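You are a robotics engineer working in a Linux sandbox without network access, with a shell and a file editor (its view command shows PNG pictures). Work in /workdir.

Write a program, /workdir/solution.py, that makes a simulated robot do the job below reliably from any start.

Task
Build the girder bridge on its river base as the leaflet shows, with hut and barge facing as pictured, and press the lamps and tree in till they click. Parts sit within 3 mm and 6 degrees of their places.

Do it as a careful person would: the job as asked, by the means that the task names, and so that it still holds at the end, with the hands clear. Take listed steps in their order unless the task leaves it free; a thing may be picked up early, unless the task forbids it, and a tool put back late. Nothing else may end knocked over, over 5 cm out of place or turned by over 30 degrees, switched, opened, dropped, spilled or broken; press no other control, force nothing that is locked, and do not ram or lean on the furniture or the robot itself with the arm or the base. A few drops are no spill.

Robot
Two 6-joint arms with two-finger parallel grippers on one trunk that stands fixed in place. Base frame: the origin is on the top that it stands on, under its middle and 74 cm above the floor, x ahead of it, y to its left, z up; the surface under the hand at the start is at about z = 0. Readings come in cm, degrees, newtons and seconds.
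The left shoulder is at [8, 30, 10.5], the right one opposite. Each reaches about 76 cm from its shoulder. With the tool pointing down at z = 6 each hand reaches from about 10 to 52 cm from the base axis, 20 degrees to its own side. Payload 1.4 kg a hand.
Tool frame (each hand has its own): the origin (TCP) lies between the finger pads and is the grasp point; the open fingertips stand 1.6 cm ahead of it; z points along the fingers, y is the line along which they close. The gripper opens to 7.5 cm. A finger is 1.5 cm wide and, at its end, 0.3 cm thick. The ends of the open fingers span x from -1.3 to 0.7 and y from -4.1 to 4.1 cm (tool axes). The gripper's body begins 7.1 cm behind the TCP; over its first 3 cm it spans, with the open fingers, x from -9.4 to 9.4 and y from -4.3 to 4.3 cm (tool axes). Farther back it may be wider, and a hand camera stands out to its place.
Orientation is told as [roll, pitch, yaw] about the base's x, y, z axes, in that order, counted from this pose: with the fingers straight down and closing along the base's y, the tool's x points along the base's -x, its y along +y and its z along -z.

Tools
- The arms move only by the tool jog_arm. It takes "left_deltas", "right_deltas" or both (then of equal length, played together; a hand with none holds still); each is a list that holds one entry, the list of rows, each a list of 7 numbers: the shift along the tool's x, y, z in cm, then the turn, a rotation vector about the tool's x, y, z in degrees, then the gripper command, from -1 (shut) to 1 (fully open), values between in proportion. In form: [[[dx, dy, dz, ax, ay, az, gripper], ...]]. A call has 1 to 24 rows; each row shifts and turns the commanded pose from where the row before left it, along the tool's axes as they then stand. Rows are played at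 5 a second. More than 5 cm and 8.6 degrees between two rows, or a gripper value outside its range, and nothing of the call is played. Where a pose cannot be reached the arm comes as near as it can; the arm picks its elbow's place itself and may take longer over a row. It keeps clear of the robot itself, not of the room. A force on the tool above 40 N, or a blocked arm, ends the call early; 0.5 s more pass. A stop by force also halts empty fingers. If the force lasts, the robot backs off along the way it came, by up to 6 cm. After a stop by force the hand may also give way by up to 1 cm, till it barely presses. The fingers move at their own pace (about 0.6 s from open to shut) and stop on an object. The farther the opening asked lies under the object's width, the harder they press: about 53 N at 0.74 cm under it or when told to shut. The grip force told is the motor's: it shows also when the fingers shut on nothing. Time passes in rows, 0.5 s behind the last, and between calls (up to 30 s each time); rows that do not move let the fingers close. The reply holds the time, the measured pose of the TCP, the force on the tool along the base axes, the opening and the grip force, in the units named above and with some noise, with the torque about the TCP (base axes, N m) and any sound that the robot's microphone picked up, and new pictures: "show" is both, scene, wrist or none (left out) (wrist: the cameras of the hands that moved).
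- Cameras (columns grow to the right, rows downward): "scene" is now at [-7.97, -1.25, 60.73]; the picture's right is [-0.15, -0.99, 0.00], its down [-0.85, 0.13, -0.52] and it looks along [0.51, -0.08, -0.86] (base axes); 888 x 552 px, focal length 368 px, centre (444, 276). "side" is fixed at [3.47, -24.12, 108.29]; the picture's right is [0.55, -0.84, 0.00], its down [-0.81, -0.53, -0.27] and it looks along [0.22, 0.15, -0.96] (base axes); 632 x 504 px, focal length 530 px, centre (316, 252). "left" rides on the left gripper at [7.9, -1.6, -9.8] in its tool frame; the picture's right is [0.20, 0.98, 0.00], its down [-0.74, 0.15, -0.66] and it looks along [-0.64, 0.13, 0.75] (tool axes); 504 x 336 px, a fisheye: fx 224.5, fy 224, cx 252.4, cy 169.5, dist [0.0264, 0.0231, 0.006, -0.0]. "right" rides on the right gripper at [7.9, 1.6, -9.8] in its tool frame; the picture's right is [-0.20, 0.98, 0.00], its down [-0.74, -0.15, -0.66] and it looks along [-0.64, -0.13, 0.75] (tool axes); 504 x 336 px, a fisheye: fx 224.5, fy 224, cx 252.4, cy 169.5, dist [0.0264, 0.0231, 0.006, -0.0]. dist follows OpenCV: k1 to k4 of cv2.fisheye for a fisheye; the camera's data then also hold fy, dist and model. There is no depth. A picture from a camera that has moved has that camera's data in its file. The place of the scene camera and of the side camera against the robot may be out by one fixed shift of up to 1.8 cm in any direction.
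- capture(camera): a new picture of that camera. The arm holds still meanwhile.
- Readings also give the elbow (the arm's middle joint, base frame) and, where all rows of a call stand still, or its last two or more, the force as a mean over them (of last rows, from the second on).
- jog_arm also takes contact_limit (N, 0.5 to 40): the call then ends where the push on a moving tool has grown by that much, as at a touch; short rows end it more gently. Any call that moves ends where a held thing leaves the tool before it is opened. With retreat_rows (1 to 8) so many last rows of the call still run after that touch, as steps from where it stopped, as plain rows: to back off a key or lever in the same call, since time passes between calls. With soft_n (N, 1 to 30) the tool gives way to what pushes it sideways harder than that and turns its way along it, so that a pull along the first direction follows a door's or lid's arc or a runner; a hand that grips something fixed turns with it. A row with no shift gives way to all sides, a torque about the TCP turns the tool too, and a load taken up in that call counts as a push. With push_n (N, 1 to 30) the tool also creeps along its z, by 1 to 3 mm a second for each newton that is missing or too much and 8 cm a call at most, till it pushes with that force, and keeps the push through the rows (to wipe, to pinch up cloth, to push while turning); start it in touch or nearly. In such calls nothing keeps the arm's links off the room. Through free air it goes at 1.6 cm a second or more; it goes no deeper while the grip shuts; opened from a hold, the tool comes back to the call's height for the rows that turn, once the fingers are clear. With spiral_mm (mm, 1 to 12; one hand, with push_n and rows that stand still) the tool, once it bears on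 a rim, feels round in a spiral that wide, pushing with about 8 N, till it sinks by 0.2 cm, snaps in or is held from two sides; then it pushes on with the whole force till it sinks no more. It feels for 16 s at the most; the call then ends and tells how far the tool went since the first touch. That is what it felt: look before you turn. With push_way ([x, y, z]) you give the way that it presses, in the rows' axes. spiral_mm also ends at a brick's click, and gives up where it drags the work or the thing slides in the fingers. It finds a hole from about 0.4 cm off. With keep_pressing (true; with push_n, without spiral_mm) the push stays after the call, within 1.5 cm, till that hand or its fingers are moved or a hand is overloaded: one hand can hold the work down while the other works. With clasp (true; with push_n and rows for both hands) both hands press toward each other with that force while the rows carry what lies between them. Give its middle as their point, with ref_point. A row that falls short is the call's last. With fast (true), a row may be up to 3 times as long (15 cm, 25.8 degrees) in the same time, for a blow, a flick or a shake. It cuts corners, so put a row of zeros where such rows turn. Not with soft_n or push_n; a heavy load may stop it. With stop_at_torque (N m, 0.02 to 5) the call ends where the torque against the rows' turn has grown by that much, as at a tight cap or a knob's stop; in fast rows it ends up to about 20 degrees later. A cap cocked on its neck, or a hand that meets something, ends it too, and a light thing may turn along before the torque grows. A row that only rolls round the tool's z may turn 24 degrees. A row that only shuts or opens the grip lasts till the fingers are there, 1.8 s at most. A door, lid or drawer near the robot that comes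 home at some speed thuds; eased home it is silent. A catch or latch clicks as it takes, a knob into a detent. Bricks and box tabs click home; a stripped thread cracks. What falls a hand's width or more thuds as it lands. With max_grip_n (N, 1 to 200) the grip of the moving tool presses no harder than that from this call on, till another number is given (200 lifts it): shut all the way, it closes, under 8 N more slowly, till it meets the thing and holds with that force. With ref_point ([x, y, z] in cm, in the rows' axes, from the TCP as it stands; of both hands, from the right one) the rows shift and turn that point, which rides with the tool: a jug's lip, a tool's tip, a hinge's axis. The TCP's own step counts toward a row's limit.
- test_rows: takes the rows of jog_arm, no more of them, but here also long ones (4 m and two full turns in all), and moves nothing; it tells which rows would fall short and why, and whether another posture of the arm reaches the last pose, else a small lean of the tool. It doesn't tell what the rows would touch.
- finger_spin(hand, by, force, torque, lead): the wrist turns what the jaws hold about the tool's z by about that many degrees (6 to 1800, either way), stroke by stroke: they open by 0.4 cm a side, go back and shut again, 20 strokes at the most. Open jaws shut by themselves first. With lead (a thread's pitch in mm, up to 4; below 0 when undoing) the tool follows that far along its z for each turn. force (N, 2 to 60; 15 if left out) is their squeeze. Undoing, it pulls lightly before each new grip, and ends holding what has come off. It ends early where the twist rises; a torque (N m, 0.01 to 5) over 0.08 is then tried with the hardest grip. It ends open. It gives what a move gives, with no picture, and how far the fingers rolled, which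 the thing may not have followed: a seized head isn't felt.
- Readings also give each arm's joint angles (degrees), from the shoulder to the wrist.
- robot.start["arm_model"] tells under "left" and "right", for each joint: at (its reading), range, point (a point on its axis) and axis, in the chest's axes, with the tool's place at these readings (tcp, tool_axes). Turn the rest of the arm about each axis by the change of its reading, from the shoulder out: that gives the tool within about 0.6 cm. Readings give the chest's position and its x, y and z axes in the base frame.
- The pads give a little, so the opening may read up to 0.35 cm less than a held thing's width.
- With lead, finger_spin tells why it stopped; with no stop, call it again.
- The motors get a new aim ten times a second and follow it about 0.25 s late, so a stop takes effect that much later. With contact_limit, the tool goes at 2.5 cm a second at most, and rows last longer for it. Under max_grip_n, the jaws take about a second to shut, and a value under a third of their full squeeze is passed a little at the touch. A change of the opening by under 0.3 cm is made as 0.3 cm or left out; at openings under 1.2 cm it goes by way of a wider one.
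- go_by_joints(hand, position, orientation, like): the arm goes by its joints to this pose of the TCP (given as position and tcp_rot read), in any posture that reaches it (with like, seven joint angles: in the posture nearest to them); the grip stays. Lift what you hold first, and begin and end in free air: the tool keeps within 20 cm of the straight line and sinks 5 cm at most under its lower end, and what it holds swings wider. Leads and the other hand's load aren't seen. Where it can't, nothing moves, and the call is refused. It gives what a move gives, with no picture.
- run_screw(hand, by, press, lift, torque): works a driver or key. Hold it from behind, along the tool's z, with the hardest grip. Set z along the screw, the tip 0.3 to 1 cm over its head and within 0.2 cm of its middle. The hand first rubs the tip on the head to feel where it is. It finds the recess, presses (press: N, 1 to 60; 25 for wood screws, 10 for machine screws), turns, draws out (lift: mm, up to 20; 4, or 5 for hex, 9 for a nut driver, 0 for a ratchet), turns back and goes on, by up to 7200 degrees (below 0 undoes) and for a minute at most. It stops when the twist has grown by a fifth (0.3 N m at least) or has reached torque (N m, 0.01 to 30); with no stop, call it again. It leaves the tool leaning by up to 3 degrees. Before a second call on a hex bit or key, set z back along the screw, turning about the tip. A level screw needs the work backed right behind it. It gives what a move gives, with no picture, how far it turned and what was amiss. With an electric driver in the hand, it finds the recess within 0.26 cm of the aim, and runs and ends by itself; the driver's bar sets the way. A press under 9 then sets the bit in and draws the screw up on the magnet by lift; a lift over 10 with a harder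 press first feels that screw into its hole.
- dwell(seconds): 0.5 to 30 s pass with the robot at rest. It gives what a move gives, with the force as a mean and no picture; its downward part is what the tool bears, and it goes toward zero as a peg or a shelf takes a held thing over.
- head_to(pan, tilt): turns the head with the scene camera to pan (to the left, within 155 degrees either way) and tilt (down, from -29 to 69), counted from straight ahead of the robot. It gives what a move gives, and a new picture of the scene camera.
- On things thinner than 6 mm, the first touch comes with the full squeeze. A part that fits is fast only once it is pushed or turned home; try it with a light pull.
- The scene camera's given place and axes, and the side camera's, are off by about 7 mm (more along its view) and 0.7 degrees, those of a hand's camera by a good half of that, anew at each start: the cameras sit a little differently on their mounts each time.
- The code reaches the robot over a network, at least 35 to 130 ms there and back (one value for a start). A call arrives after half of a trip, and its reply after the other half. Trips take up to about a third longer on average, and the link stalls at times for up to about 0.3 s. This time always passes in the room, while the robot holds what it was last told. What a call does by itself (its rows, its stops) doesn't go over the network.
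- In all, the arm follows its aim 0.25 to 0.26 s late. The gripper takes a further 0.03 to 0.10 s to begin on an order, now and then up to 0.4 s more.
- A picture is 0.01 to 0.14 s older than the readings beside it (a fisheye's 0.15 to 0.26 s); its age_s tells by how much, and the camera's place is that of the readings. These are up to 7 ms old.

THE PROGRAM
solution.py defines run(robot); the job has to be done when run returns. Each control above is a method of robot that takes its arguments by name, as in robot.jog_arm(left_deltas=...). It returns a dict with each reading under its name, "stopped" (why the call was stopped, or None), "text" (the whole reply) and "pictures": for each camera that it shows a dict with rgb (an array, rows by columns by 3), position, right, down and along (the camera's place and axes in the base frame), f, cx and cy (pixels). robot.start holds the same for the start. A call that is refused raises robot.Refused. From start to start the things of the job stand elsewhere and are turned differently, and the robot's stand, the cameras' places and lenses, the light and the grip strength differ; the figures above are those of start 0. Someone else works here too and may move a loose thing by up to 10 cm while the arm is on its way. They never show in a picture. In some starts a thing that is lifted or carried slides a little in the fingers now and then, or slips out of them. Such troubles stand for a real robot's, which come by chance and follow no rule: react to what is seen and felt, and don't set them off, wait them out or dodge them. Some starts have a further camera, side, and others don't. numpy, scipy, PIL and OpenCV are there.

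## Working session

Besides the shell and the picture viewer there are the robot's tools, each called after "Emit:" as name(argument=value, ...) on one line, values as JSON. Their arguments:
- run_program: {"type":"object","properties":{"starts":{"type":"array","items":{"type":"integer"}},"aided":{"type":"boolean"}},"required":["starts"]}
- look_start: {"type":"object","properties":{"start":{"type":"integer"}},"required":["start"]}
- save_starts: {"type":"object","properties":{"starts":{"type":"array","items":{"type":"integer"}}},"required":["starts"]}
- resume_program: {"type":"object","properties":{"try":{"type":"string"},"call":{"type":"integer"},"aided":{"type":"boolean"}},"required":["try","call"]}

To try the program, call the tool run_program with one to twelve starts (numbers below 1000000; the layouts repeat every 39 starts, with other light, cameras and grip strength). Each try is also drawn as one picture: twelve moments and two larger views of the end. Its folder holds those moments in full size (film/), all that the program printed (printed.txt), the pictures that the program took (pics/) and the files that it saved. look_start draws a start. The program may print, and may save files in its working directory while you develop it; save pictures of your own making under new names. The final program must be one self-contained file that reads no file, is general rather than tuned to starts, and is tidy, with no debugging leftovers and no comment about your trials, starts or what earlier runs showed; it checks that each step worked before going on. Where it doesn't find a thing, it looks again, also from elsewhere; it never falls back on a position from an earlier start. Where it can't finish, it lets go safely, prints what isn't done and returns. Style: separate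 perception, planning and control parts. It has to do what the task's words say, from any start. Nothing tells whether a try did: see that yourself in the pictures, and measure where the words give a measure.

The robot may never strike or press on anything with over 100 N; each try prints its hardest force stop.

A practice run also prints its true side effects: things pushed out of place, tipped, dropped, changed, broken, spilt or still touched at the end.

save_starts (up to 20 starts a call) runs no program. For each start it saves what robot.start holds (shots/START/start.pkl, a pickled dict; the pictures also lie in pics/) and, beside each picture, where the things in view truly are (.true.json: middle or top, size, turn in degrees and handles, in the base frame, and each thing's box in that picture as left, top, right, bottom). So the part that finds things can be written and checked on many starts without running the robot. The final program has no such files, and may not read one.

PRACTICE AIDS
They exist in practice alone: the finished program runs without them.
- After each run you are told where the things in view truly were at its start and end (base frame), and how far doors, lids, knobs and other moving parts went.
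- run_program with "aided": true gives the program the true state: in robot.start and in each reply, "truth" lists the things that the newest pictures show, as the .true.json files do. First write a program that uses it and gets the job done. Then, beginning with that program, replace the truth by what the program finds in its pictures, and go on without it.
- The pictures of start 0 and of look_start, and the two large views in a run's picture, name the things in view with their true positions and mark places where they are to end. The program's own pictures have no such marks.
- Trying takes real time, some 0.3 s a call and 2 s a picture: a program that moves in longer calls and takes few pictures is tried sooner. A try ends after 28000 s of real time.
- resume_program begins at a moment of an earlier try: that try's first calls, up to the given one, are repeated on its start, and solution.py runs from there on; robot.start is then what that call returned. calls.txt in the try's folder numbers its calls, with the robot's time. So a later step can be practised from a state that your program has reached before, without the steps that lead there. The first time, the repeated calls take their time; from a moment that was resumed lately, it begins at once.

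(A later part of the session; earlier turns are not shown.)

View /workdir/v/a.png

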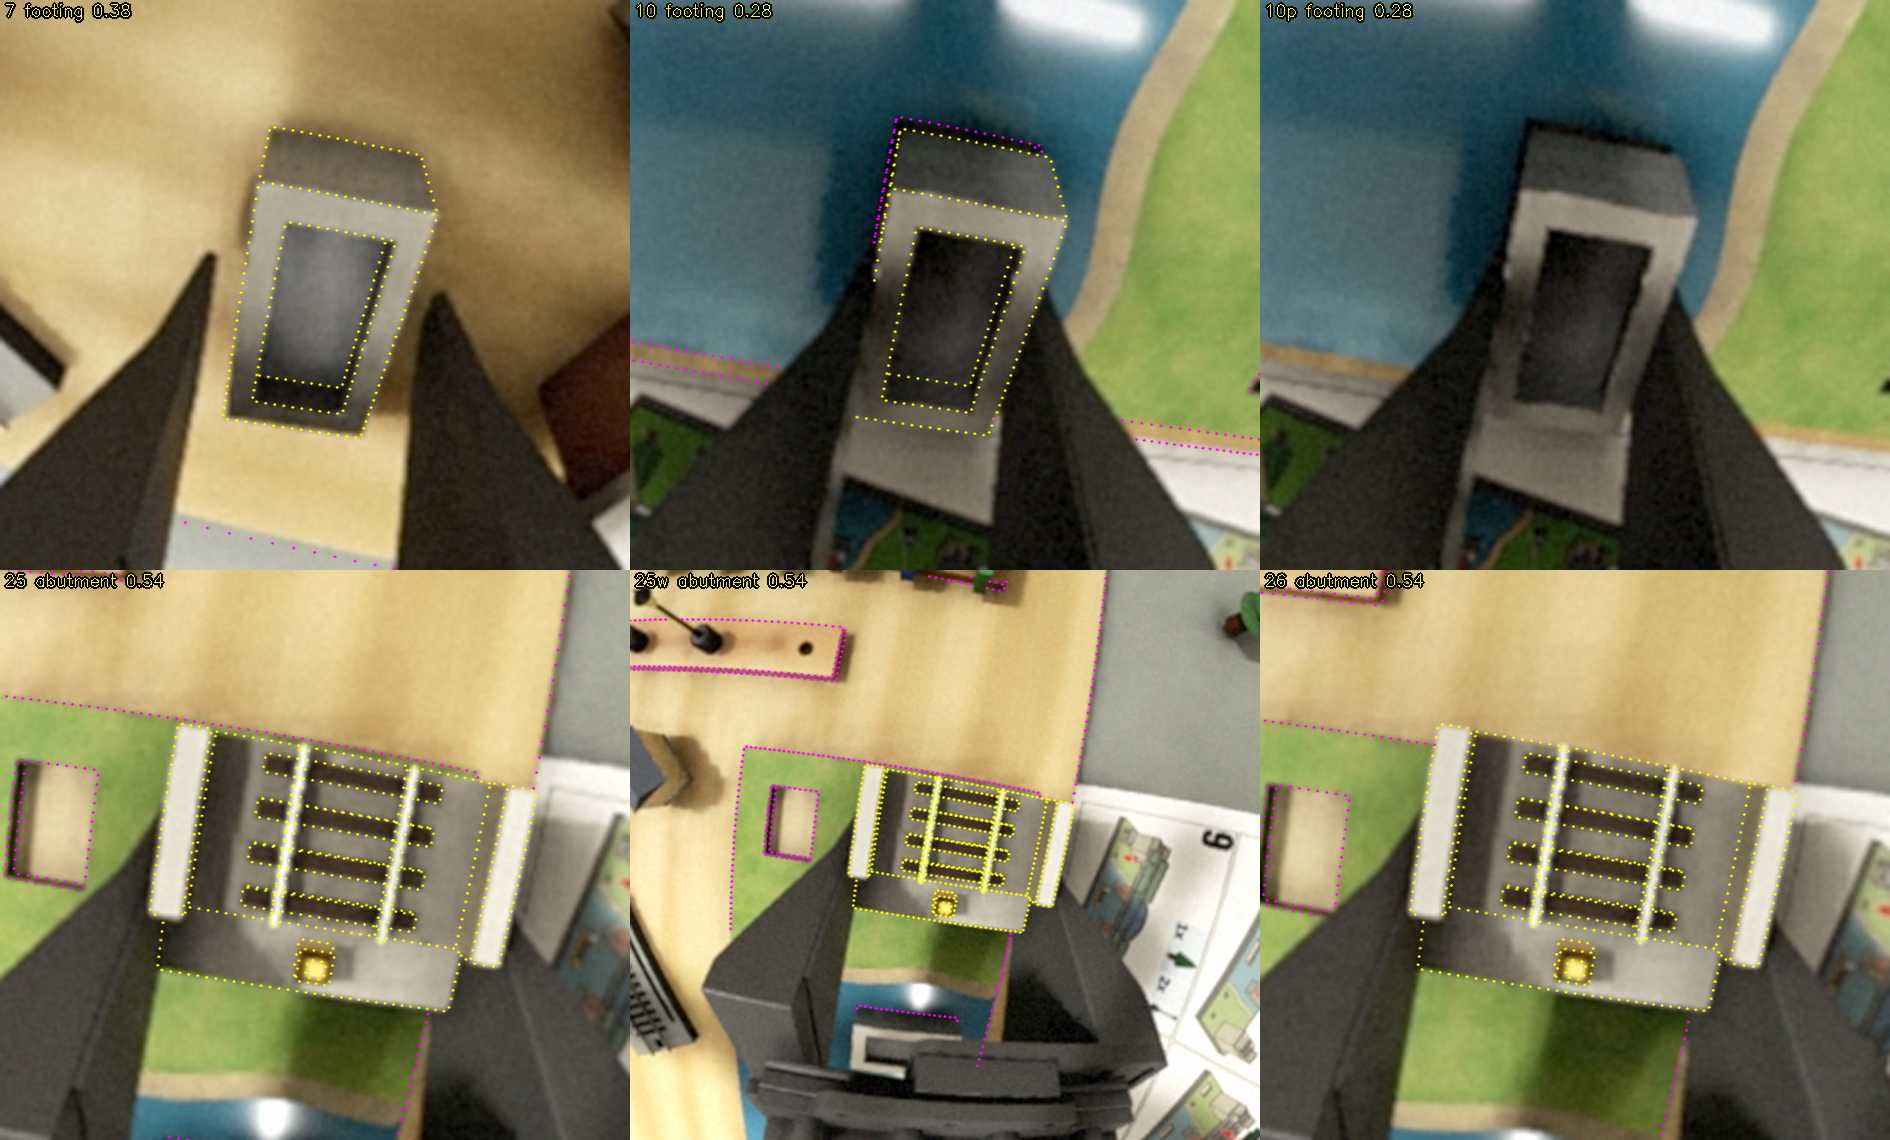

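```bash
cd /workdir && ls . src dev runs && wc -l src/*.py dev/*.py && cat src/a_geom.py src/b_kit.py
```

```text
.:
dev
pics
runs
shots
solution.py
src
start0
surv.py
v

dev:
ba.py
cal.pkl
cal2.pkl
cam0.py
cams.pkl
crops.py
crops2.py
ed.py
env.py
env0.py
ex0.py
kin0.py
kits.pkl
mk.sh
mock0.py
old_geom.py
old_view.py
pm.py
run1.py
run2.py
run3.py
sheet.py
show.py
sim0.py
t1.py
t10.py
t11.py
t12.py
t13.py
t14.py
t15.py
t16.py
t17.py
t18.py
t19.py
t2.py
t20.py
t21.py
t22.py
t23.py
t24.py
t25.py
t26.py
t3.py
t4.py
t5.py
t6.py
t7.py
t8.py
t9.py
x1.py

runs:
003_start0
004_start1
004_start5
005_start1
005_start20
005_start26
005_start36
005_start4
005_start8
006_start1
006_start20
007_start0
007_start13
007_start29

src:
a_geom.py
b_kit.py
c_arm.py
c_world.py
d_view.py
e_track.py
g_plan.py
h_rig.py
   248 src/a_geom.py
   262 src/b_kit.py
   151 src/c_arm.py
    48 src/c_world.py
   212 src/d_view.py
   101 src/e_track.py
   461 src/g_plan.py
   100 src/h_rig.py
    30 dev/ba.py
    15 dev/cam0.py
     8 dev/crops.py
     8 dev/crops2.py
     6 dev/ed.py
    11 dev/env.py
    16 dev/env0.py
    85 dev/ex0.py
    41 dev/kin0.py
    22 dev/mock0.py
   193 dev/old_geom.py
   209 dev/old_view.py
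    81 dev/pm.py
    19 dev/run1.py
    34 dev/run2.py
    34 dev/run3.py
    14 dev/sheet.py
    25 dev/show.py
    20 dev/sim0.py
    13 dev/t1.py
     9 dev/t10.py
    23 dev/t11.py
    44 dev/t12.py
    13 dev/t13.py
    32 dev/t14.py
     3 dev/t15.py
    11 dev/t16.py
    21 dev/t17.py
    10 dev/t18.py
    15 dev/t19.py
    11 dev/t2.py
     3 dev/t20.py
    10 dev/t21.py
    10 dev/t22.py
    28 dev/t23.py
    18 dev/t24.py
    12 dev/t25.py
    14 dev/t26.py
    20 dev/t3.py
    25 dev/t4.py
    15 dev/t5.py
    56 dev/t6.py
    16 dev/t7.py
    16 dev/t8.py
    27 dev/t9.py
    85 dev/x1.py
  3014 total
"""Builds the girder bridge kit with two arms.

The file has five parts: geometry, the description of kit and robot, perception, planning and control.
Lengths are in cm and angles in radians. Poses are 4x4 matrices in the kit's frame, except for "told" poses,
which are the robot's own readings in its base frame.
"""
import functools
import itertools
import math
import os

os.environ.setdefault("OPENBLAS_NUM_THREADS", "1")

import cv2
import numpy as np
from scipy.sparse import csr_array
from scipy.sparse.csgraph import dijkstra
from scipy.spatial import ConvexHull

cv2.setNumThreads(1)
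RANDOM = np.random.default_rng(0)
DEG = math.pi / 180
HANDS = ("left", "right")


# ======================================================================================================
# Geometry
# ======================================================================================================

def frame(rotation=None, origin=(0, 0, 0)):
    pose = np.eye(4)
    if rotation is not None:
        pose[:3, :3] = rotation
    pose[:3, 3] = origin
    return pose


def shift(x=0.0, y=0.0, z=0.0):
    return frame(None, (x, y, z))


def turn(axis, angle):
    """Rotation about coordinate axis 0, 1 or 2 as a pose; an array of angles gives an array of poses."""
    angle = np.asarray(angle, float)
    pose = np.zeros(angle.shape + (4, 4))
    i, j = (axis + 1) % 3, (axis + 2) % 3
    pose[..., axis, axis] = pose[..., 3, 3] = 1
    pose[..., i, i] = pose[..., j, j] = np.cos(angle)
    pose[..., j, i] = np.sin(angle)
    pose[..., i, j] = -pose[..., j, i]
    return pose


def inverse(pose):
    result = np.zeros_like(pose)
    result[..., :3, :3] = np.swapaxes(pose[..., :3, :3], -1, -2)
    result[..., :3, 3:] = -result[..., :3, :3] @ pose[..., :3, 3:]
    result[..., 3, 3] = 1
    return result


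def apply(pose, points):
    points = np.asarray(points, float)
    if pose.ndim == 2:
        return points @ pose[:3, :3].T + pose[:3, 3]
    return points @ np.swapaxes(pose[..., :3, :3], -1, -2) + pose[..., None, :3, 3]


def twist(vector):
    """The pose for a shift and a rotation vector, given as six numbers."""
    return frame(cv2.Rodrigues(np.array(vector[3:], float))[0], vector[:3])


def untwist(pose):
    return np.concatenate([pose[:3, 3], cv2.Rodrigues(np.ascontiguousarray(pose[:3, :3]))[0].ravel()])


def small_twist(poses):
    """Like untwist, for one or many poses with a small turn."""
    skew = (poses - np.swapaxes(poses, -1, -2)) / 2
    return np.concatenate([poses[..., :3, 3], skew[..., (2, 0, 1), (1, 2, 0)]], axis=-1)


def adjoint(pose):
    """The matrix that takes a small twist from the pose's own axes into those in which the pose is given."""
    rotation = pose[:3, :3]
    return np.block([[rotation, np.cross(pose[:3, 3], rotation.T).T], [np.zeros((3, 3)), rotation]])


def doubt_of(shift_cm, turn_deg):
    """A covariance from standard deviations, each one number or three."""
    return np.diag(np.concatenate([np.broadcast_to(shift_cm, 3), np.broadcast_to(turn_deg, 3) * DEG]) ** 2)


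def unit(vectors):
    vectors = np.asarray(vectors, float)
    return vectors / (np.linalg.norm(vectors, axis=-1, keepdims=True) + 1e-12)


def lattice(*axes):
    return np.array(list(itertools.product(*axes)), float)


def upright(direction):
    """The least turn that brings a direction to point straight up."""
    axis = np.cross(direction, (0, 0, 1))
    sine = np.linalg.norm(axis)
    return twist([0, 0, 0, *((axis / sine if sine > 1e-6 else np.eye(3)[0]) * math.atan2(sine, direction[2]))])


def angle_between(first, second):
    """The angle of the turn from one pose to another."""
    trace = np.sum(first[..., :3, :3] * second[..., :3, :3], axis=(-1, -2))
    return np.arccos(np.clip((trace - 1) / 2, -1, 1))


class Solid:
    """A convex piece of a thing, possibly with convex pockets cut into it and another paint on its level faces."""

    def __init__(self, points, paint, level_paint=None, pockets=()):
        self.points, self.pockets = np.asarray(points, float), list(pockets)
        hull = ConvexHull(self.points)
        equations, self.volume = hull.equations, hull.volume
        same = np.abs(equations[:, None] - equations).max(axis=2) < 1e-6
        self.planes = equations[~np.tril(same, -1).any(axis=1)]
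        level = np.abs(self.planes[:, 2]) > 0.999
        self.paints = np.where(level, PAINT[level_paint or paint], PAINT[paint])
        on_plane = (np.abs(self.points @ self.planes[:, :3].T + self.planes[:, 3]) < 1e-6).astype(int)
        self.edges = np.argwhere(np.triu(on_plane @ on_plane.T >= 2, 1))
        shared = on_plane[self.edges[:, 0]] * on_plane[self.edges[:, 1]]
        self.edge_normals = self.planes[np.argsort(-shared, axis=1)[:, :2], :3]


def block(x, y, z, paint, level_paint=None, pockets=()):
    """A box; each extent is a pair of limits or a width about zero."""
    limits = [(-e / 2, e / 2) if np.isscalar(e) else e for e in (x, y, z)]
    return Solid(lattice(*limits), paint, level_paint, pockets)


def plinth(length, width, height, paint, level_paint=None, pockets=()):
    """A box that stands on the origin, its lower edges chamfered."""
    sole = lattice(about(0, length - 0.3), about(0, width - 0.3), [0])
    body = lattice(about(0, length), about(0, width), (0.15, height))
    return Solid(np.vstack([sole, body]), paint, level_paint, pockets)


def about(middle, width):
    return middle - width / 2, middle + width / 2


def lathe(profile, paint, at=(0, 0), pockets=(), sides=12):
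    """A round piece from (radius, height) pairs."""
    angles = np.arange(sides) * 2 * math.pi / sides
    swell = math.pi / sides / math.sin(math.pi / sides)
    return Solid([(at[0] + swell * r * math.cos(a), at[1] + swell * r * math.sin(a), z)
                  for r, z in profile for a in angles], paint, None, pockets)


class Shape:
    """A rigid set of solids. For collisions it is a box for each solid, or for each storey if heights are given."""

    def __init__(self, solids, storeys=None):
        self.solids = solids
        groups = {}
        for number, solid in enumerate(solids):
            key = number if storeys is None else np.searchsorted(storeys, solid.points[:, 2].min() + 0.01)
            groups.setdefault(key, []).extend(solid.points)
        self.boxes = np.array([(np.min(points, axis=0), np.max(points, axis=0)) for points in groups.values()])
        self.pieces = solids + [pocket for solid in solids for pocket in solid.pockets]
        self.points = np.vstack([solid.points for solid in solids])
        self.low, self.high = self.points.min(axis=0), self.points.max(axis=0)
        self.centre = (self.low + self.high) / 2
        self.radius = np.linalg.norm(self.points - self.centre, axis=1).max()
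        self.edges = np.vstack([piece.points[piece.edges] for piece in self.pieces])
        self.edge_normals = np.vstack([piece.edge_normals * (piece in solids) for piece in self.pieces])

    def bodies(self, pose):
        return [(self, pose)]


class Group:
    """Several (shape, pose) pairs that are fitted to a picture as one body."""

    def __init__(self, members):
        self.members = members
        self.edges = np.vstack([apply(pose, shape.edges) for shape, pose in members])
        self.edge_normals = np.vstack([shape.edge_normals @ pose[:3, :3].T for shape, pose in members])

    def bodies(self, pose):
        return [(shape, pose @ place) for shape, place in self.members]


def skin(shape, spacing):
    """Points all over the faces of a shape's boxes."""
    points = []
    for low, high in shape.boxes:
        grid = lattice(*(np.linspace(a, b, int((b - a) / spacing) + 2) for a, b in zip(low, high)))
        points.append(grid[((grid == low) | (grid == high)).any(axis=1)])
    return np.vstack(points)


def pierce(solid, eye, rays):
    """Inverse distances at which rays (3 x n) cross the solid's planes, split into entering and leaving ones."""
    offset = solid.planes[:, :3] @ eye + solid.planes[:, 3] + 1e-9
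    nearness = (solid.planes[:, :3] / -offset[:, None]).astype(np.float32) @ rays
    front = offset > 0
    return front, nearness[front], nearness[~front]


def cast(bodies, eye, rays):
    """Follows unit rays into (shape, pose) pairs: inverse distance, body, paint and normal of what is hit."""
    count = len(rays)
    nearness, normal = np.zeros(count, np.float32), np.zeros((count, 3), np.float32)
    owner, paint = np.full(count, -1), np.zeros(count, int)
    rays = np.asarray(rays, np.float32)
    for number, (shape, pose) in enumerate(bodies):
        towards = apply(pose, shape.centre) - eye
        beyond = towards @ towards - shape.radius ** 2
        chosen = np.flatnonzero(rays @ towards.astype(np.float32) > (math.sqrt(beyond) if beyond > 0 else -1e9))
        if not len(chosen):
            continue
        local_eye = (eye - pose[:3, 3]) @ pose[:3, :3]
        local_rays = pose[:3, :3].T.astype(np.float32) @ rays[chosen].T
        for solid in shape.solids:
            front, entering, leaving = pierce(solid, local_eye, local_rays)
            if not len(entering):
                continue
            enter, leave = entering.min(axis=0), leaving.max(axis=0)
            hits = np.flatnonzero((enter > leave) & (enter > nearness[chosen]))
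            if not len(hits):
                continue
            faces = entering[:, hits].argmin(axis=0)
            enter, paints = enter[hits], solid.paints[front][faces]
            normals = (solid.planes[front, :3] @ pose[:3, :3].T)[faces]
            for pocket in solid.pockets:
                front, entering, leaving = pierce(pocket, local_eye, local_rays[:, hits])
                wall = leaving.max(axis=0)
                inside = np.flatnonzero((entering.min(axis=0, initial=1e9) >= enter) & (wall < enter))
                faces = leaving[:, inside].argmax(axis=0)
                enter[inside], paints[inside] = wall[inside], pocket.paints[~front][faces]
                normals[inside] = -(pocket.planes[~front, :3] @ pose[:3, :3].T)[faces]
            seen = (enter > leave[hits]) & (enter > nearness[chosen[hits]])
            where = chosen[hits[seen]]
            nearness[where], owner[where] = enter[seen], number
            paint[where], normal[where] = paints[seen], normals[seen]
    return nearness, owner, paint, normal


# ======================================================================================================
# The kit, the bench and the robot
# ======================================================================================================

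# Each paint's colour on faces that look up and on faces that look sideways. "motley" is any colour at all.
PAINTS = dict(
    motley=((190, 183, 170), (170, 163, 150)), table=((150, 155, 142), (60, 60, 55)),
    board=((220, 180, 110), (70, 45, 20)), beech=((190, 130, 75), (80, 40, 18)),
    grass=((125, 155, 65), (40, 55, 20)), water=((65, 130, 155), (30, 50, 60)),
    plywood=((205, 180, 135), (70, 60, 40)), black=((45, 43, 42), (14, 12, 10)),
    ring=((150, 110, 30), (100, 70, 15)), brass=((220, 170, 50), (130, 80, 15)),
    concrete=((205, 197, 185), (105, 95, 78)), granite=((115, 110, 100), (48, 42, 32)),
    stone=((190, 165, 120), (95, 75, 45)), ballast=((135, 125, 112), (60, 55, 45)),
    sleeper=((58, 42, 35), (20, 14, 10)), rail=((200, 190, 165), (70, 55, 35)),
    brick=((170, 100, 80), (62, 25, 15)), steel=((135, 130, 122), (25, 22, 18)),
    green=((62, 120, 65), (12, 42, 16)), blue=((50, 90, 170), (8, 20, 60)),
    slate=((85, 85, 95), (22, 20, 20)), planks=((215, 195, 140), (125, 100, 55)),
    yellow=((225, 175, 35), (140, 85, 8)), white=((230, 225, 215), (140, 130, 115)),
    fir=((75, 125, 60), (14, 36, 12)), bark=((90, 50, 30), (35, 15, 8)),
    glass=((200, 180, 110), (130, 110, 60)), finger=((52, 50, 48), (26, 24, 22)))
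PAINT = {name: number for number, name in enumerate(PAINTS)}
COLOURS = np.array(list(PAINTS.values()), np.float32)

# The kit's frame has its origin on the table under the middle of the river base; the bridge runs along its y.
BOARD_TOP, RACK_TOP, BASE_TOP, SOCKET, PIN = 0.93, 1.73, 2.65, 0.8, 0.7
BRIDGE_X, FRONT_X, ABUTMENT_Y, PIER_Y, SPAN, SLOT_Y, HUT_Y = 2.8, -4.5, 17.3, 5.5, 11.0, 2.35, 16.5
CABLES_Y = -48
LAMP_HOLES, TREE_HOLE = ((-4.8, 11.2), (-4.8, -11.2)), (-4.5, -16.8)
RACK_SLOTS = [shift(-16.5 + 3.8 * n, 35.2, RACK_TOP - SOCKET) @ turn(2, 90 * DEG) for n in range(6)]
HOLDER_HOLES = [shift(-16.5 + 5.5 * n, 25.5, RACK_TOP - PIN) for n in range(3)]


def river_base():
    def socket(x, y, length, width):
        return block(about(x, length + 0.09), about(y, width + 0.09), (BASE_TOP - 0.73, BASE_TOP + 0.003),
                     "black", "plywood")

    height = (BOARD_TOP, BASE_TOP)
    solids = [block(15, (9, 20), height, "black", "grass",
                    [socket(BRIDGE_X, ABUTMENT_Y, 5.6, 4.4), socket(FRONT_X, HUT_Y, 2.4, 3.4)]),
              block(15, (-20, -9), height, "black", "grass", [socket(BRIDGE_X, -ABUTMENT_Y, 5.6, 4.4)]),
              block(15, 18, height, "black", "water",
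                    [socket(BRIDGE_X, y, 5.6, 3) for y in (PIER_Y, -PIER_Y)] + [socket(FRONT_X, 0, 2.2, 5.2)])]
    for place in (*LAMP_HOLES, TREE_HOLE):
        solids += [lathe([(0.7, BASE_TOP - 0.1), (0.7, BASE_TOP + 0.01)], "ring", place),
                   lathe([(0.35, BASE_TOP - 0.1), (0.35, BASE_TOP + 0.02)], "black", place)]
    shape = Shape(solids, [])
    shore = (np.abs(shape.edges[:, 0, 1]) == 9) & (shape.edges[:, 0, 1] == shape.edges[:, 1, 1])
    shape.edges, shape.edge_normals = shape.edges[~shore], shape.edge_normals[~shore]
    return shape


BASE = river_base()
TABLE = Shape([block((-47.9, 31.8), (-150, 55.7), (-20, 0), "table")])
BOARD = Shape([block((-21, 10), 84, (-5, BOARD_TOP), "board")])
RACKS = Shape([block((-18.05, 4.05), (31, 39.4), (BOARD_TOP, RACK_TOP), "beech"),
               block((-17.75, -3.8), (24.1, 26.9), (BOARD_TOP, RACK_TOP), "beech")])
LEAFLET = Shape([block((0, 0.8), 42, (0, 30.3), "motley"), block((0.8, 4), 40, (0, 18), "motley")])
ROOM = Shape([block((32, 60), 400, (-80, 150), "motley"), block((5, 32), 400, (58, 70), "motley"),
              block((16, 31), (-150, -48), (0, 8), "motley"), block((16, 31), (-150, -54), (8, 17), "motley"),
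              block((7.1, 16), (-150, -53), (0, 7.4), "motley"), block((12, 25), 42, (-5, 0.5), "motley")])
BENCH = [(BASE, np.eye(4)), (RACKS, np.eye(4)), (BOARD, np.eye(4)), (TABLE, np.eye(4)), (ROOM, np.eye(4)),
         (LEAFLET, shift(x=10.3) @ turn(1, 22 * DEG))]


def ground_height(x, y):
    """The height of table, board, racks or river base at places in the kit's frame."""
    height = np.zeros(np.shape(x))
    for low, high in (*BOARD.boxes, *RACKS.boxes, *BASE.boxes):
        height = np.where((x > low[0]) & (x < high[0]) & (y > low[1]) & (y < high[1]), high[2], height)
    return height


def peg(x, z):
    shank = lattice(about(x, 0.6), about(0, 0.6), (z, z + 0.65))
    return Solid(np.vstack([shank, lattice(about(x, 0.32), about(0, 0.32), [z + 0.8])]), "brass")


def track(ends, sleepers, z):
    return ([block(ends, about(y, 0.12), (z + 0.17, z + 0.42), "rail") for y in (-0.875, 0.875)]
            + [block(about(x, 0.3), 2.9, (z, z + 0.17), "sleeper") for x in sleepers])


def girder(heights, paint):
    outline = [(-5.2, SOCKET), (5.2, SOCKET), *zip(np.linspace(-5.2, 5.2, len(heights)), heights)]
    return Shape([plinth(7, 0.4, SOCKET, paint), Solid([(x, y, z) for x, z in outline for y in (-0.35, 0.35)], paint)])


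class Kind:
    """A sort of part, in a frame with the origin under the middle of its foot.

    turns is the number of turns about z that leave it the same. Each grip is the axis along which the fingers
    close, the width between them, a cost, and the points where the middle of the fingertips may be.
    """

    def __init__(self, name, shape, turns, grips, depth=SOCKET, lift=2.0):
        self.lift = lift
        self.name, self.shape, self.grips, self.depth, self.round = name, shape, grips, depth, turns > 2
        self.symmetries = turn(2, np.arange(turns) * 2 * math.pi / turns)
        middles = [(solid.points.min(axis=0) + solid.points.max(axis=0)) / 2 for solid in shape.solids]
        self.mass_centre = np.average(middles, axis=0, weights=[solid.volume for solid in shape.solids])
        self.rests, self.steady_rests = [], []
        self._find_rests()

    def _find_rests(self):
        """Lists the poses in which it can lie on level ground, with its mass centre over the origin."""
        planes = ConvexHull(self.shape.points).equations
        heights = -(planes[:, :3] @ self.mass_centre + planes[:, 3])
        for down, height in sorted(zip(planes[:, :3], heights), key=lambda pair: pair[1]):
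            cosines = planes[:, :3] @ down
            others = np.abs(cosines) < 0.9999
            margin = np.min((heights - height * cosines)[others] / np.sqrt(1 - cosines[others] ** 2)) / height
            twins = self.symmetries[:, :3, :3] @ down
            if margin > 0.1 - 0.1 * (down[2] < -0.999) and all((twins @ r[2, :3]).min() > -0.98 for r in self.rests):
                self.rests.append(self.levelled(shift(z=height) @ upright(-down) @ shift(*-self.mass_centre)))
                self.steady_rests += self.rests[-1:] * int(margin > 0.22)

    def levelled(self, pose):
        """The same pose, but a round part that lies is spun about its axis until its y is level."""
        lying = self.round and pose[2, 2] < 0.9
        return pose @ turn(2, math.atan2(pose[2, 1], pose[2, 0])) if lying else pose

    def settled(self, pose):
        """The pose in which it comes to rest if it is lowered on to the ground, tipping over any step."""
        middle = apply(pose, self.mass_centre)
        points = apply(pose, self.shape.edges[:, :1] + np.diff(self.shape.edges, axis=1) * np.linspace(0, 1, 25)[:, None])
        points = points.reshape(-1, 3) - middle
        points = points[points[:, 2] < points[:, 2].min() + 0.8]
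        tips = np.array([twist([0, 0, 0, size * math.cos(way), size * math.sin(way), 0])
                         for size in (0.4 * DEG, 2 * DEG) for way in np.arange(24) * 15 * DEG] + [np.eye(4)])
        tipped = shift(*middle)
        on_level_ground = np.ptp(ground_height(*apply(tipped, points).T[:2])) == 0
        for _ in range(30):
            trials = shift(*middle) @ tips[-1 if on_level_ground else 0:] @ frame(tipped[:3, :3])
            x, y, z = apply(trials, points).T
            rises = (ground_height(x, y) - z).max(axis=0)
            tipped = trials[rises.argmin()]
            if rises.min() > rises[-1] - 1e-4:
                break
        return shift(z=rises.min()) @ tipped @ shift(*-middle) @ pose

    def nearest_twin(self, pose, other):
        """Of the poses that look the same as the first, the one that is turned most like the other."""
        if self.round:
            relative = inverse(pose) @ other
            return pose @ turn(2, math.atan2(relative[1, 0] - relative[0, 1], relative[0, 0] + relative[1, 1]))
        twins = pose @ self.symmetries
        return twins[angle_between(twins, other).argmin()]


FOOTING = Kind("footing", Shape([
    plinth(3, 5.6, 2.6, "granite", "concrete", [block(1.9, 4.3, (1.8, 2.603), "black", "granite")])]), 2,
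    [(0, 3.0, 0, [(0, 0, 2.1), (0, 0, 1.4), (0, 1.9, 2.1)]), (1, 5.6, 0.1, [(0, 0, 2.1), (0, 0, 1.3)])])
ABUTMENT = Kind("abutment", Shape([
    plinth(4.4, 5.6, 6.44, "stone"), block(4.4, 5.6, (6.44, 6.8), "concrete"), peg(1.5, 6.8),
    block((-2.2, 0.7), 5.6, (6.8, 7.83), "stone", "ballast"), *track((-2.2, 0.7), np.linspace(-1.84, 0.34, 4), 7.83),
    *(block((-2.2, 0.7), about(y, 0.5), (7.83, 8.7), "stone", "concrete") for y in (-2.55, 2.55))], [6.8]), 1,
    [(0, 4.4, 0, [(0, 0, 5.4), (0, 0, 3.8), (0, 0, 2.2)]), (1, 5.6, 0, [(0, 0, 5.8), (0, 0, 4.0), (0, 0, 2.2)])])
PIER = Kind("pier", Shape([
    plinth(1.8, 4.2, 4.45, "brick"), block(2.8, 5, (4.45, 5), "concrete"), peg(0.7, 5), peg(-0.7, 5)], [4.45, 5]), 2,
    [(0, 2.8, 0.1, [(0, 0, 4.2), (0, 1.2, 4.6)]), (1, 5.0, 0, [(0, 0, 4.2), (0.4, 0, 4.6)]),
     (0, 1.8, 0, [(0, 1.2, 2.4), (0, 0, 1)]), (1, 4.2, 0, [(0.3, 0, 2.3), (0, 0, 1)])])
DECK = Kind("deck", Shape([
    block(10.9, 5.8, (0, 1), "steel", None,
          [block(about(x, 0.76), 0.7, (-0.003, 1.003), "steel") for x in (-4.8, 4.8)]
          + [block(7.1, about(y, 0.5), (-0.003, 1.003), "steel") for y in (-SLOT_Y, SLOT_Y)]),
    *track(10.9, np.linspace(-3.75, 3.75, 12), 1)], [1]), 2,
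    [(1, 5.8, 0, [(x, 0, z) for x in (0, 3.5) for z in (0.95, 1.15, 0.3)]), (2, 1.42, 1, [(4.5, 0, 0.71)])],
    lift=3.0)
STRAIGHT = Kind("straight girder", girder([3, 3], "green"), 2,
                [(1, 0.7, 0, [(x, 0, 2.2) for x in (0, 2, 4.2)]), (2, 3.0, 1, [(2.5, 0.6, 1.5), (-2.5, 0.6, 1.5)])])
BOWED = Kind("bowed girder", girder(4.2 - 1.8 * np.linspace(-1, 1, 11) ** 2, "blue"), 2,
             [(1, 0.7, 0, [(0, 0, 2.9), (0, 0, 2.2), (2, 0, 2.2), (4.2, 0, 2)]), (2, 4.2, 1, [(0, 0.6, 2.1)])])
HUT = Kind("hut", Shape([
    plinth(3.4, 2.4, 0.8, "concrete"), block(3.4, 2.4, (0.8, 3.2), "planks"),
    Solid(np.vstack([lattice(about(0, 3.7), about(0, 2.7), [3.2]), lattice(about(0, 3.7), [0], [4.2])]), "slate"),
    block((-1.2, -0.3), (-1.22, -1.1), (0.8, 2.9), "sleeper"), block((0.3, 1.3), (-1.22, -1.1), (1.87, 2.8), "slate")],
    [3.2]), 1,
    [(0, 3.7, 0, [(0, 0, 3.1), (0, 0.4, 3.3), (0, -0.4, 3.3)]), (1, 2.7, 1, [(0, 0, 2.7)]),
     (0, 3.4, 0, [(0, 0, 1), (0, 0.5, 2.1), (0, -0.5, 2.1)]), (1, 2.44, 0, [(0, 0, 1), (0.9, 0, 2.1), (-0.9, 0, 2.1)])])
BARGE = Kind("barge", Shape([
    plinth(5.2, 2.2, 0.8, "black"), block((-2.6, -1), 1.6, (1.76, 3), "white"),
    Solid(np.vstack([lattice((-2.9, 2.4), about(0, 2.2), (0.8, 1.75)), lattice([3.6], [0], (0.8, 1.75))]), "yellow"),
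    block((-0.6, 2.1), 1.5, (1.7, 1.95), "black"), block((-1.1, -0.98), 1.2, (2.3, 2.7), "black")], [1.76]), 1,
    [(1, 2.2, 0, [(0, 0, 1.85), (0, 0, 2.05), (0, 0, 1.2), (-2, 0, 1.85)]),
     (0, 1.62, 0.5, [(-1.79, 0, 2.9), (-1.79, 0, 3.1)]), (2, 3.0, 1, [(-1.8, 0.3, 1.5), (-1.8, -0.3, 1.5)])])
LAMP = Kind("lamp", Shape([
    lathe([(0.2, 0), (0.33, 0.15), (0.33, PIN)], "black"), lathe([(0.68, PIN), (0.68, 1.95)], "black"),
    lathe([(0.12, 1.95), (0.12, 6.15)], "black"), lathe([(0.18, 6.15), (0.4, 6.93)], "glass"),
    lathe([(0.46, 6.93), (0.03, 7.4)], "black")], [PIN, 1.95, 6.15]), 24,
    [(1, 1.38, 0, [(0, 0, 1.75), (0, 0, 1.95), (0.35, 0, 1.7)]), (1, 0.26, 2, [(0, 0, 4.8)])], PIN)
TREE = Kind("tree", Shape([
    lathe([(0.2, 0), (0.33, 0.15), (0.33, PIN)], "bark"), lathe([(0.68, PIN), (0.68, 3.2)], "bark"),
    *(lathe([(1.59 - 0.263 * n, 3.2 + 1.07 * n), (0.02, min(5.4 + 1.07 * n, 8.35))], "fir") for n in range(4))]), 24,
    [(1, 3.22, 0.5, [(0, 0, 3.0)]), (1, 1.38, 0, [(0, 0, 1.4), (0, 0, 2.0)])], PIN)
GIRDERS = (STRAIGHT, BOWED)
KINDS = (FOOTING, ABUTMENT, PIER, DECK, STRAIGHT, BOWED, BARGE, HUT, LAMP, TREE)


class Seat:
    """A place in the finished model: the leaflet's step, what goes there, where, and the seats that carry it."""

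    def __init__(self, step, kind, name, place, yaw_deg, hosts=()):
        self.step, self.kind, self.hosts = step, kind, hosts
        self.name, self.pose = f"{name} {kind.name}".strip(), shift(*place) @ turn(2, yaw_deg * DEG)


def leaflet_seats():
    """The hut's door faces the front, and the barge's bow points to the right."""
    floor, sides = BASE_TOP - SOCKET, (("left", 1), ("right", -1))
    footings = [Seat(2, FOOTING, name, (BRIDGE_X, side * PIER_Y, floor), 90) for name, side in sides]
    abutments = [Seat(3, ABUTMENT, name, (BRIDGE_X, side * ABUTMENT_Y, floor), -90 * side) for name, side in sides]
    piers = [Seat(4, PIER, name, (BRIDGE_X, side * PIER_Y, floor + 1.8), 90, [footing])
             for (name, side), footing in zip(sides, footings)]
    bearers = [abutments[0], *piers, abutments[1]]
    seats = footings + abutments + piers
    for number, name in enumerate(("left", "middle", "right")):
        y = (1 - number) * SPAN
        deck = Seat(5, DECK, name, (BRIDGE_X, y, floor + 6.8), 90, bearers[number:number + 2])
        step, kind = (7, BOWED) if name == "middle" else (6, STRAIGHT)
        seats += [deck] + [Seat(step, kind, f"{edge} {name}", (BRIDGE_X + x, y, floor + 7), 90, [deck])
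                           for edge, x in (("rear", SLOT_Y), ("front", -SLOT_Y))]
    seats += [Seat(8, BARGE, "", (FRONT_X, 0, floor), -90), Seat(8, HUT, "", (FRONT_X, HUT_Y, floor), -90)]
    seats += [Seat(9, LAMP, name, (*hole, BASE_TOP - PIN), 0) for (name, _), hole in zip(sides, LAMP_HOLES)]
    return sorted(seats + [Seat(9, TREE, "", (*TREE_HOLE, BASE_TOP - PIN), 0)], key=lambda seat: seat.step)


SEATS = leaflet_seats()

# Sections through a finger from its tip back: z, x of its rear edge, and its inner and outer face beyond the gap.
FINGER_SECTIONS = np.array([(1.55, -0.45, 0.01, 0.27), (0.5, -1.46, 0.01, 0.48), (-1, -2.83, 0.08, 0.73),
                            (-2.1, -3.82, 0.15, 1.17), (-3.2, -4.92, 0.22, 1.64), (-4.3, -7.6, 0.6, 2.3),
                            (-4.7, -9.4, 0.7, 2.45), (-7, -9.4, 0.7, 2.45)])
FINGER_FRONT, FINGERTIP, WIDEST = 0.61, np.array([-0.1, 0, 0.75]), 7.5


def finger(side):
    rings = [[(x, side * y, z) for x in (FINGER_FRONT, rear) for y in faces] for z, rear, *faces in FINGER_SECTIONS]
    shape = Shape([Solid(front + back, "finger") for front, back in itertools.pairwise(rings)])
    heights = shape.edges[:, :, 2]
    outline = (heights.min(axis=1) > -3.3) & ((np.ptp(heights, axis=1) > 0.1) | (heights[:, 0] > 1))
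    shape.edges, shape.edge_normals = shape.edges[outline], shape.edge_normals[outline]
    return shape


def casing(*boxes):
    return Shape([block(*box, "motley") for box in boxes])


FINGERS = (finger(1), finger(-1))
LINKS = (casing(((-3.8, 5.5), 9, (-4.5, 3.5))),
         casing((6, 6.4, (3, 23)), (6.8, 9.6, (20, 29.8))),
         casing(((-8.8, 2), 9.6, (-3, 8)), ((-8.8, -3), 6.6, (8, 27.6))),
         casing(((-3, 3), 8, (-3, 3)), ((-9.6, -2), 6.4, (0, 10.6))),
         casing((6, 6, (-3.5, 8.2))),
         casing(((-9.5, 0.7), 8.6, (-8.7, -6.9)), ((-9.5, -6), 3, (-11, -8.7)), ((-2, 8), 4, (-12.4, -11))))
CAMERA = casing((2.4, 2.4, (-2.4, -0.05)))
ARM_SHAPES = (*LINKS, CAMERA, *FINGERS)
STAND = [(casing((10.6, 10.6, (-5, 2)), (7.6, 8, (2, 11)),
                 *(((2.3, 9.7), about(y, 20), (-5, 0.5)) for y in (-30, 30)),
                 *(((2.2, 9.8), about(y, 7.6), (0, 6)) for y in (-30, 30))), np.eye(4)),
         (casing((4.5, 4.5, (0, 46))), shift(z=10) @ turn(1, -19 * DEG))]
```

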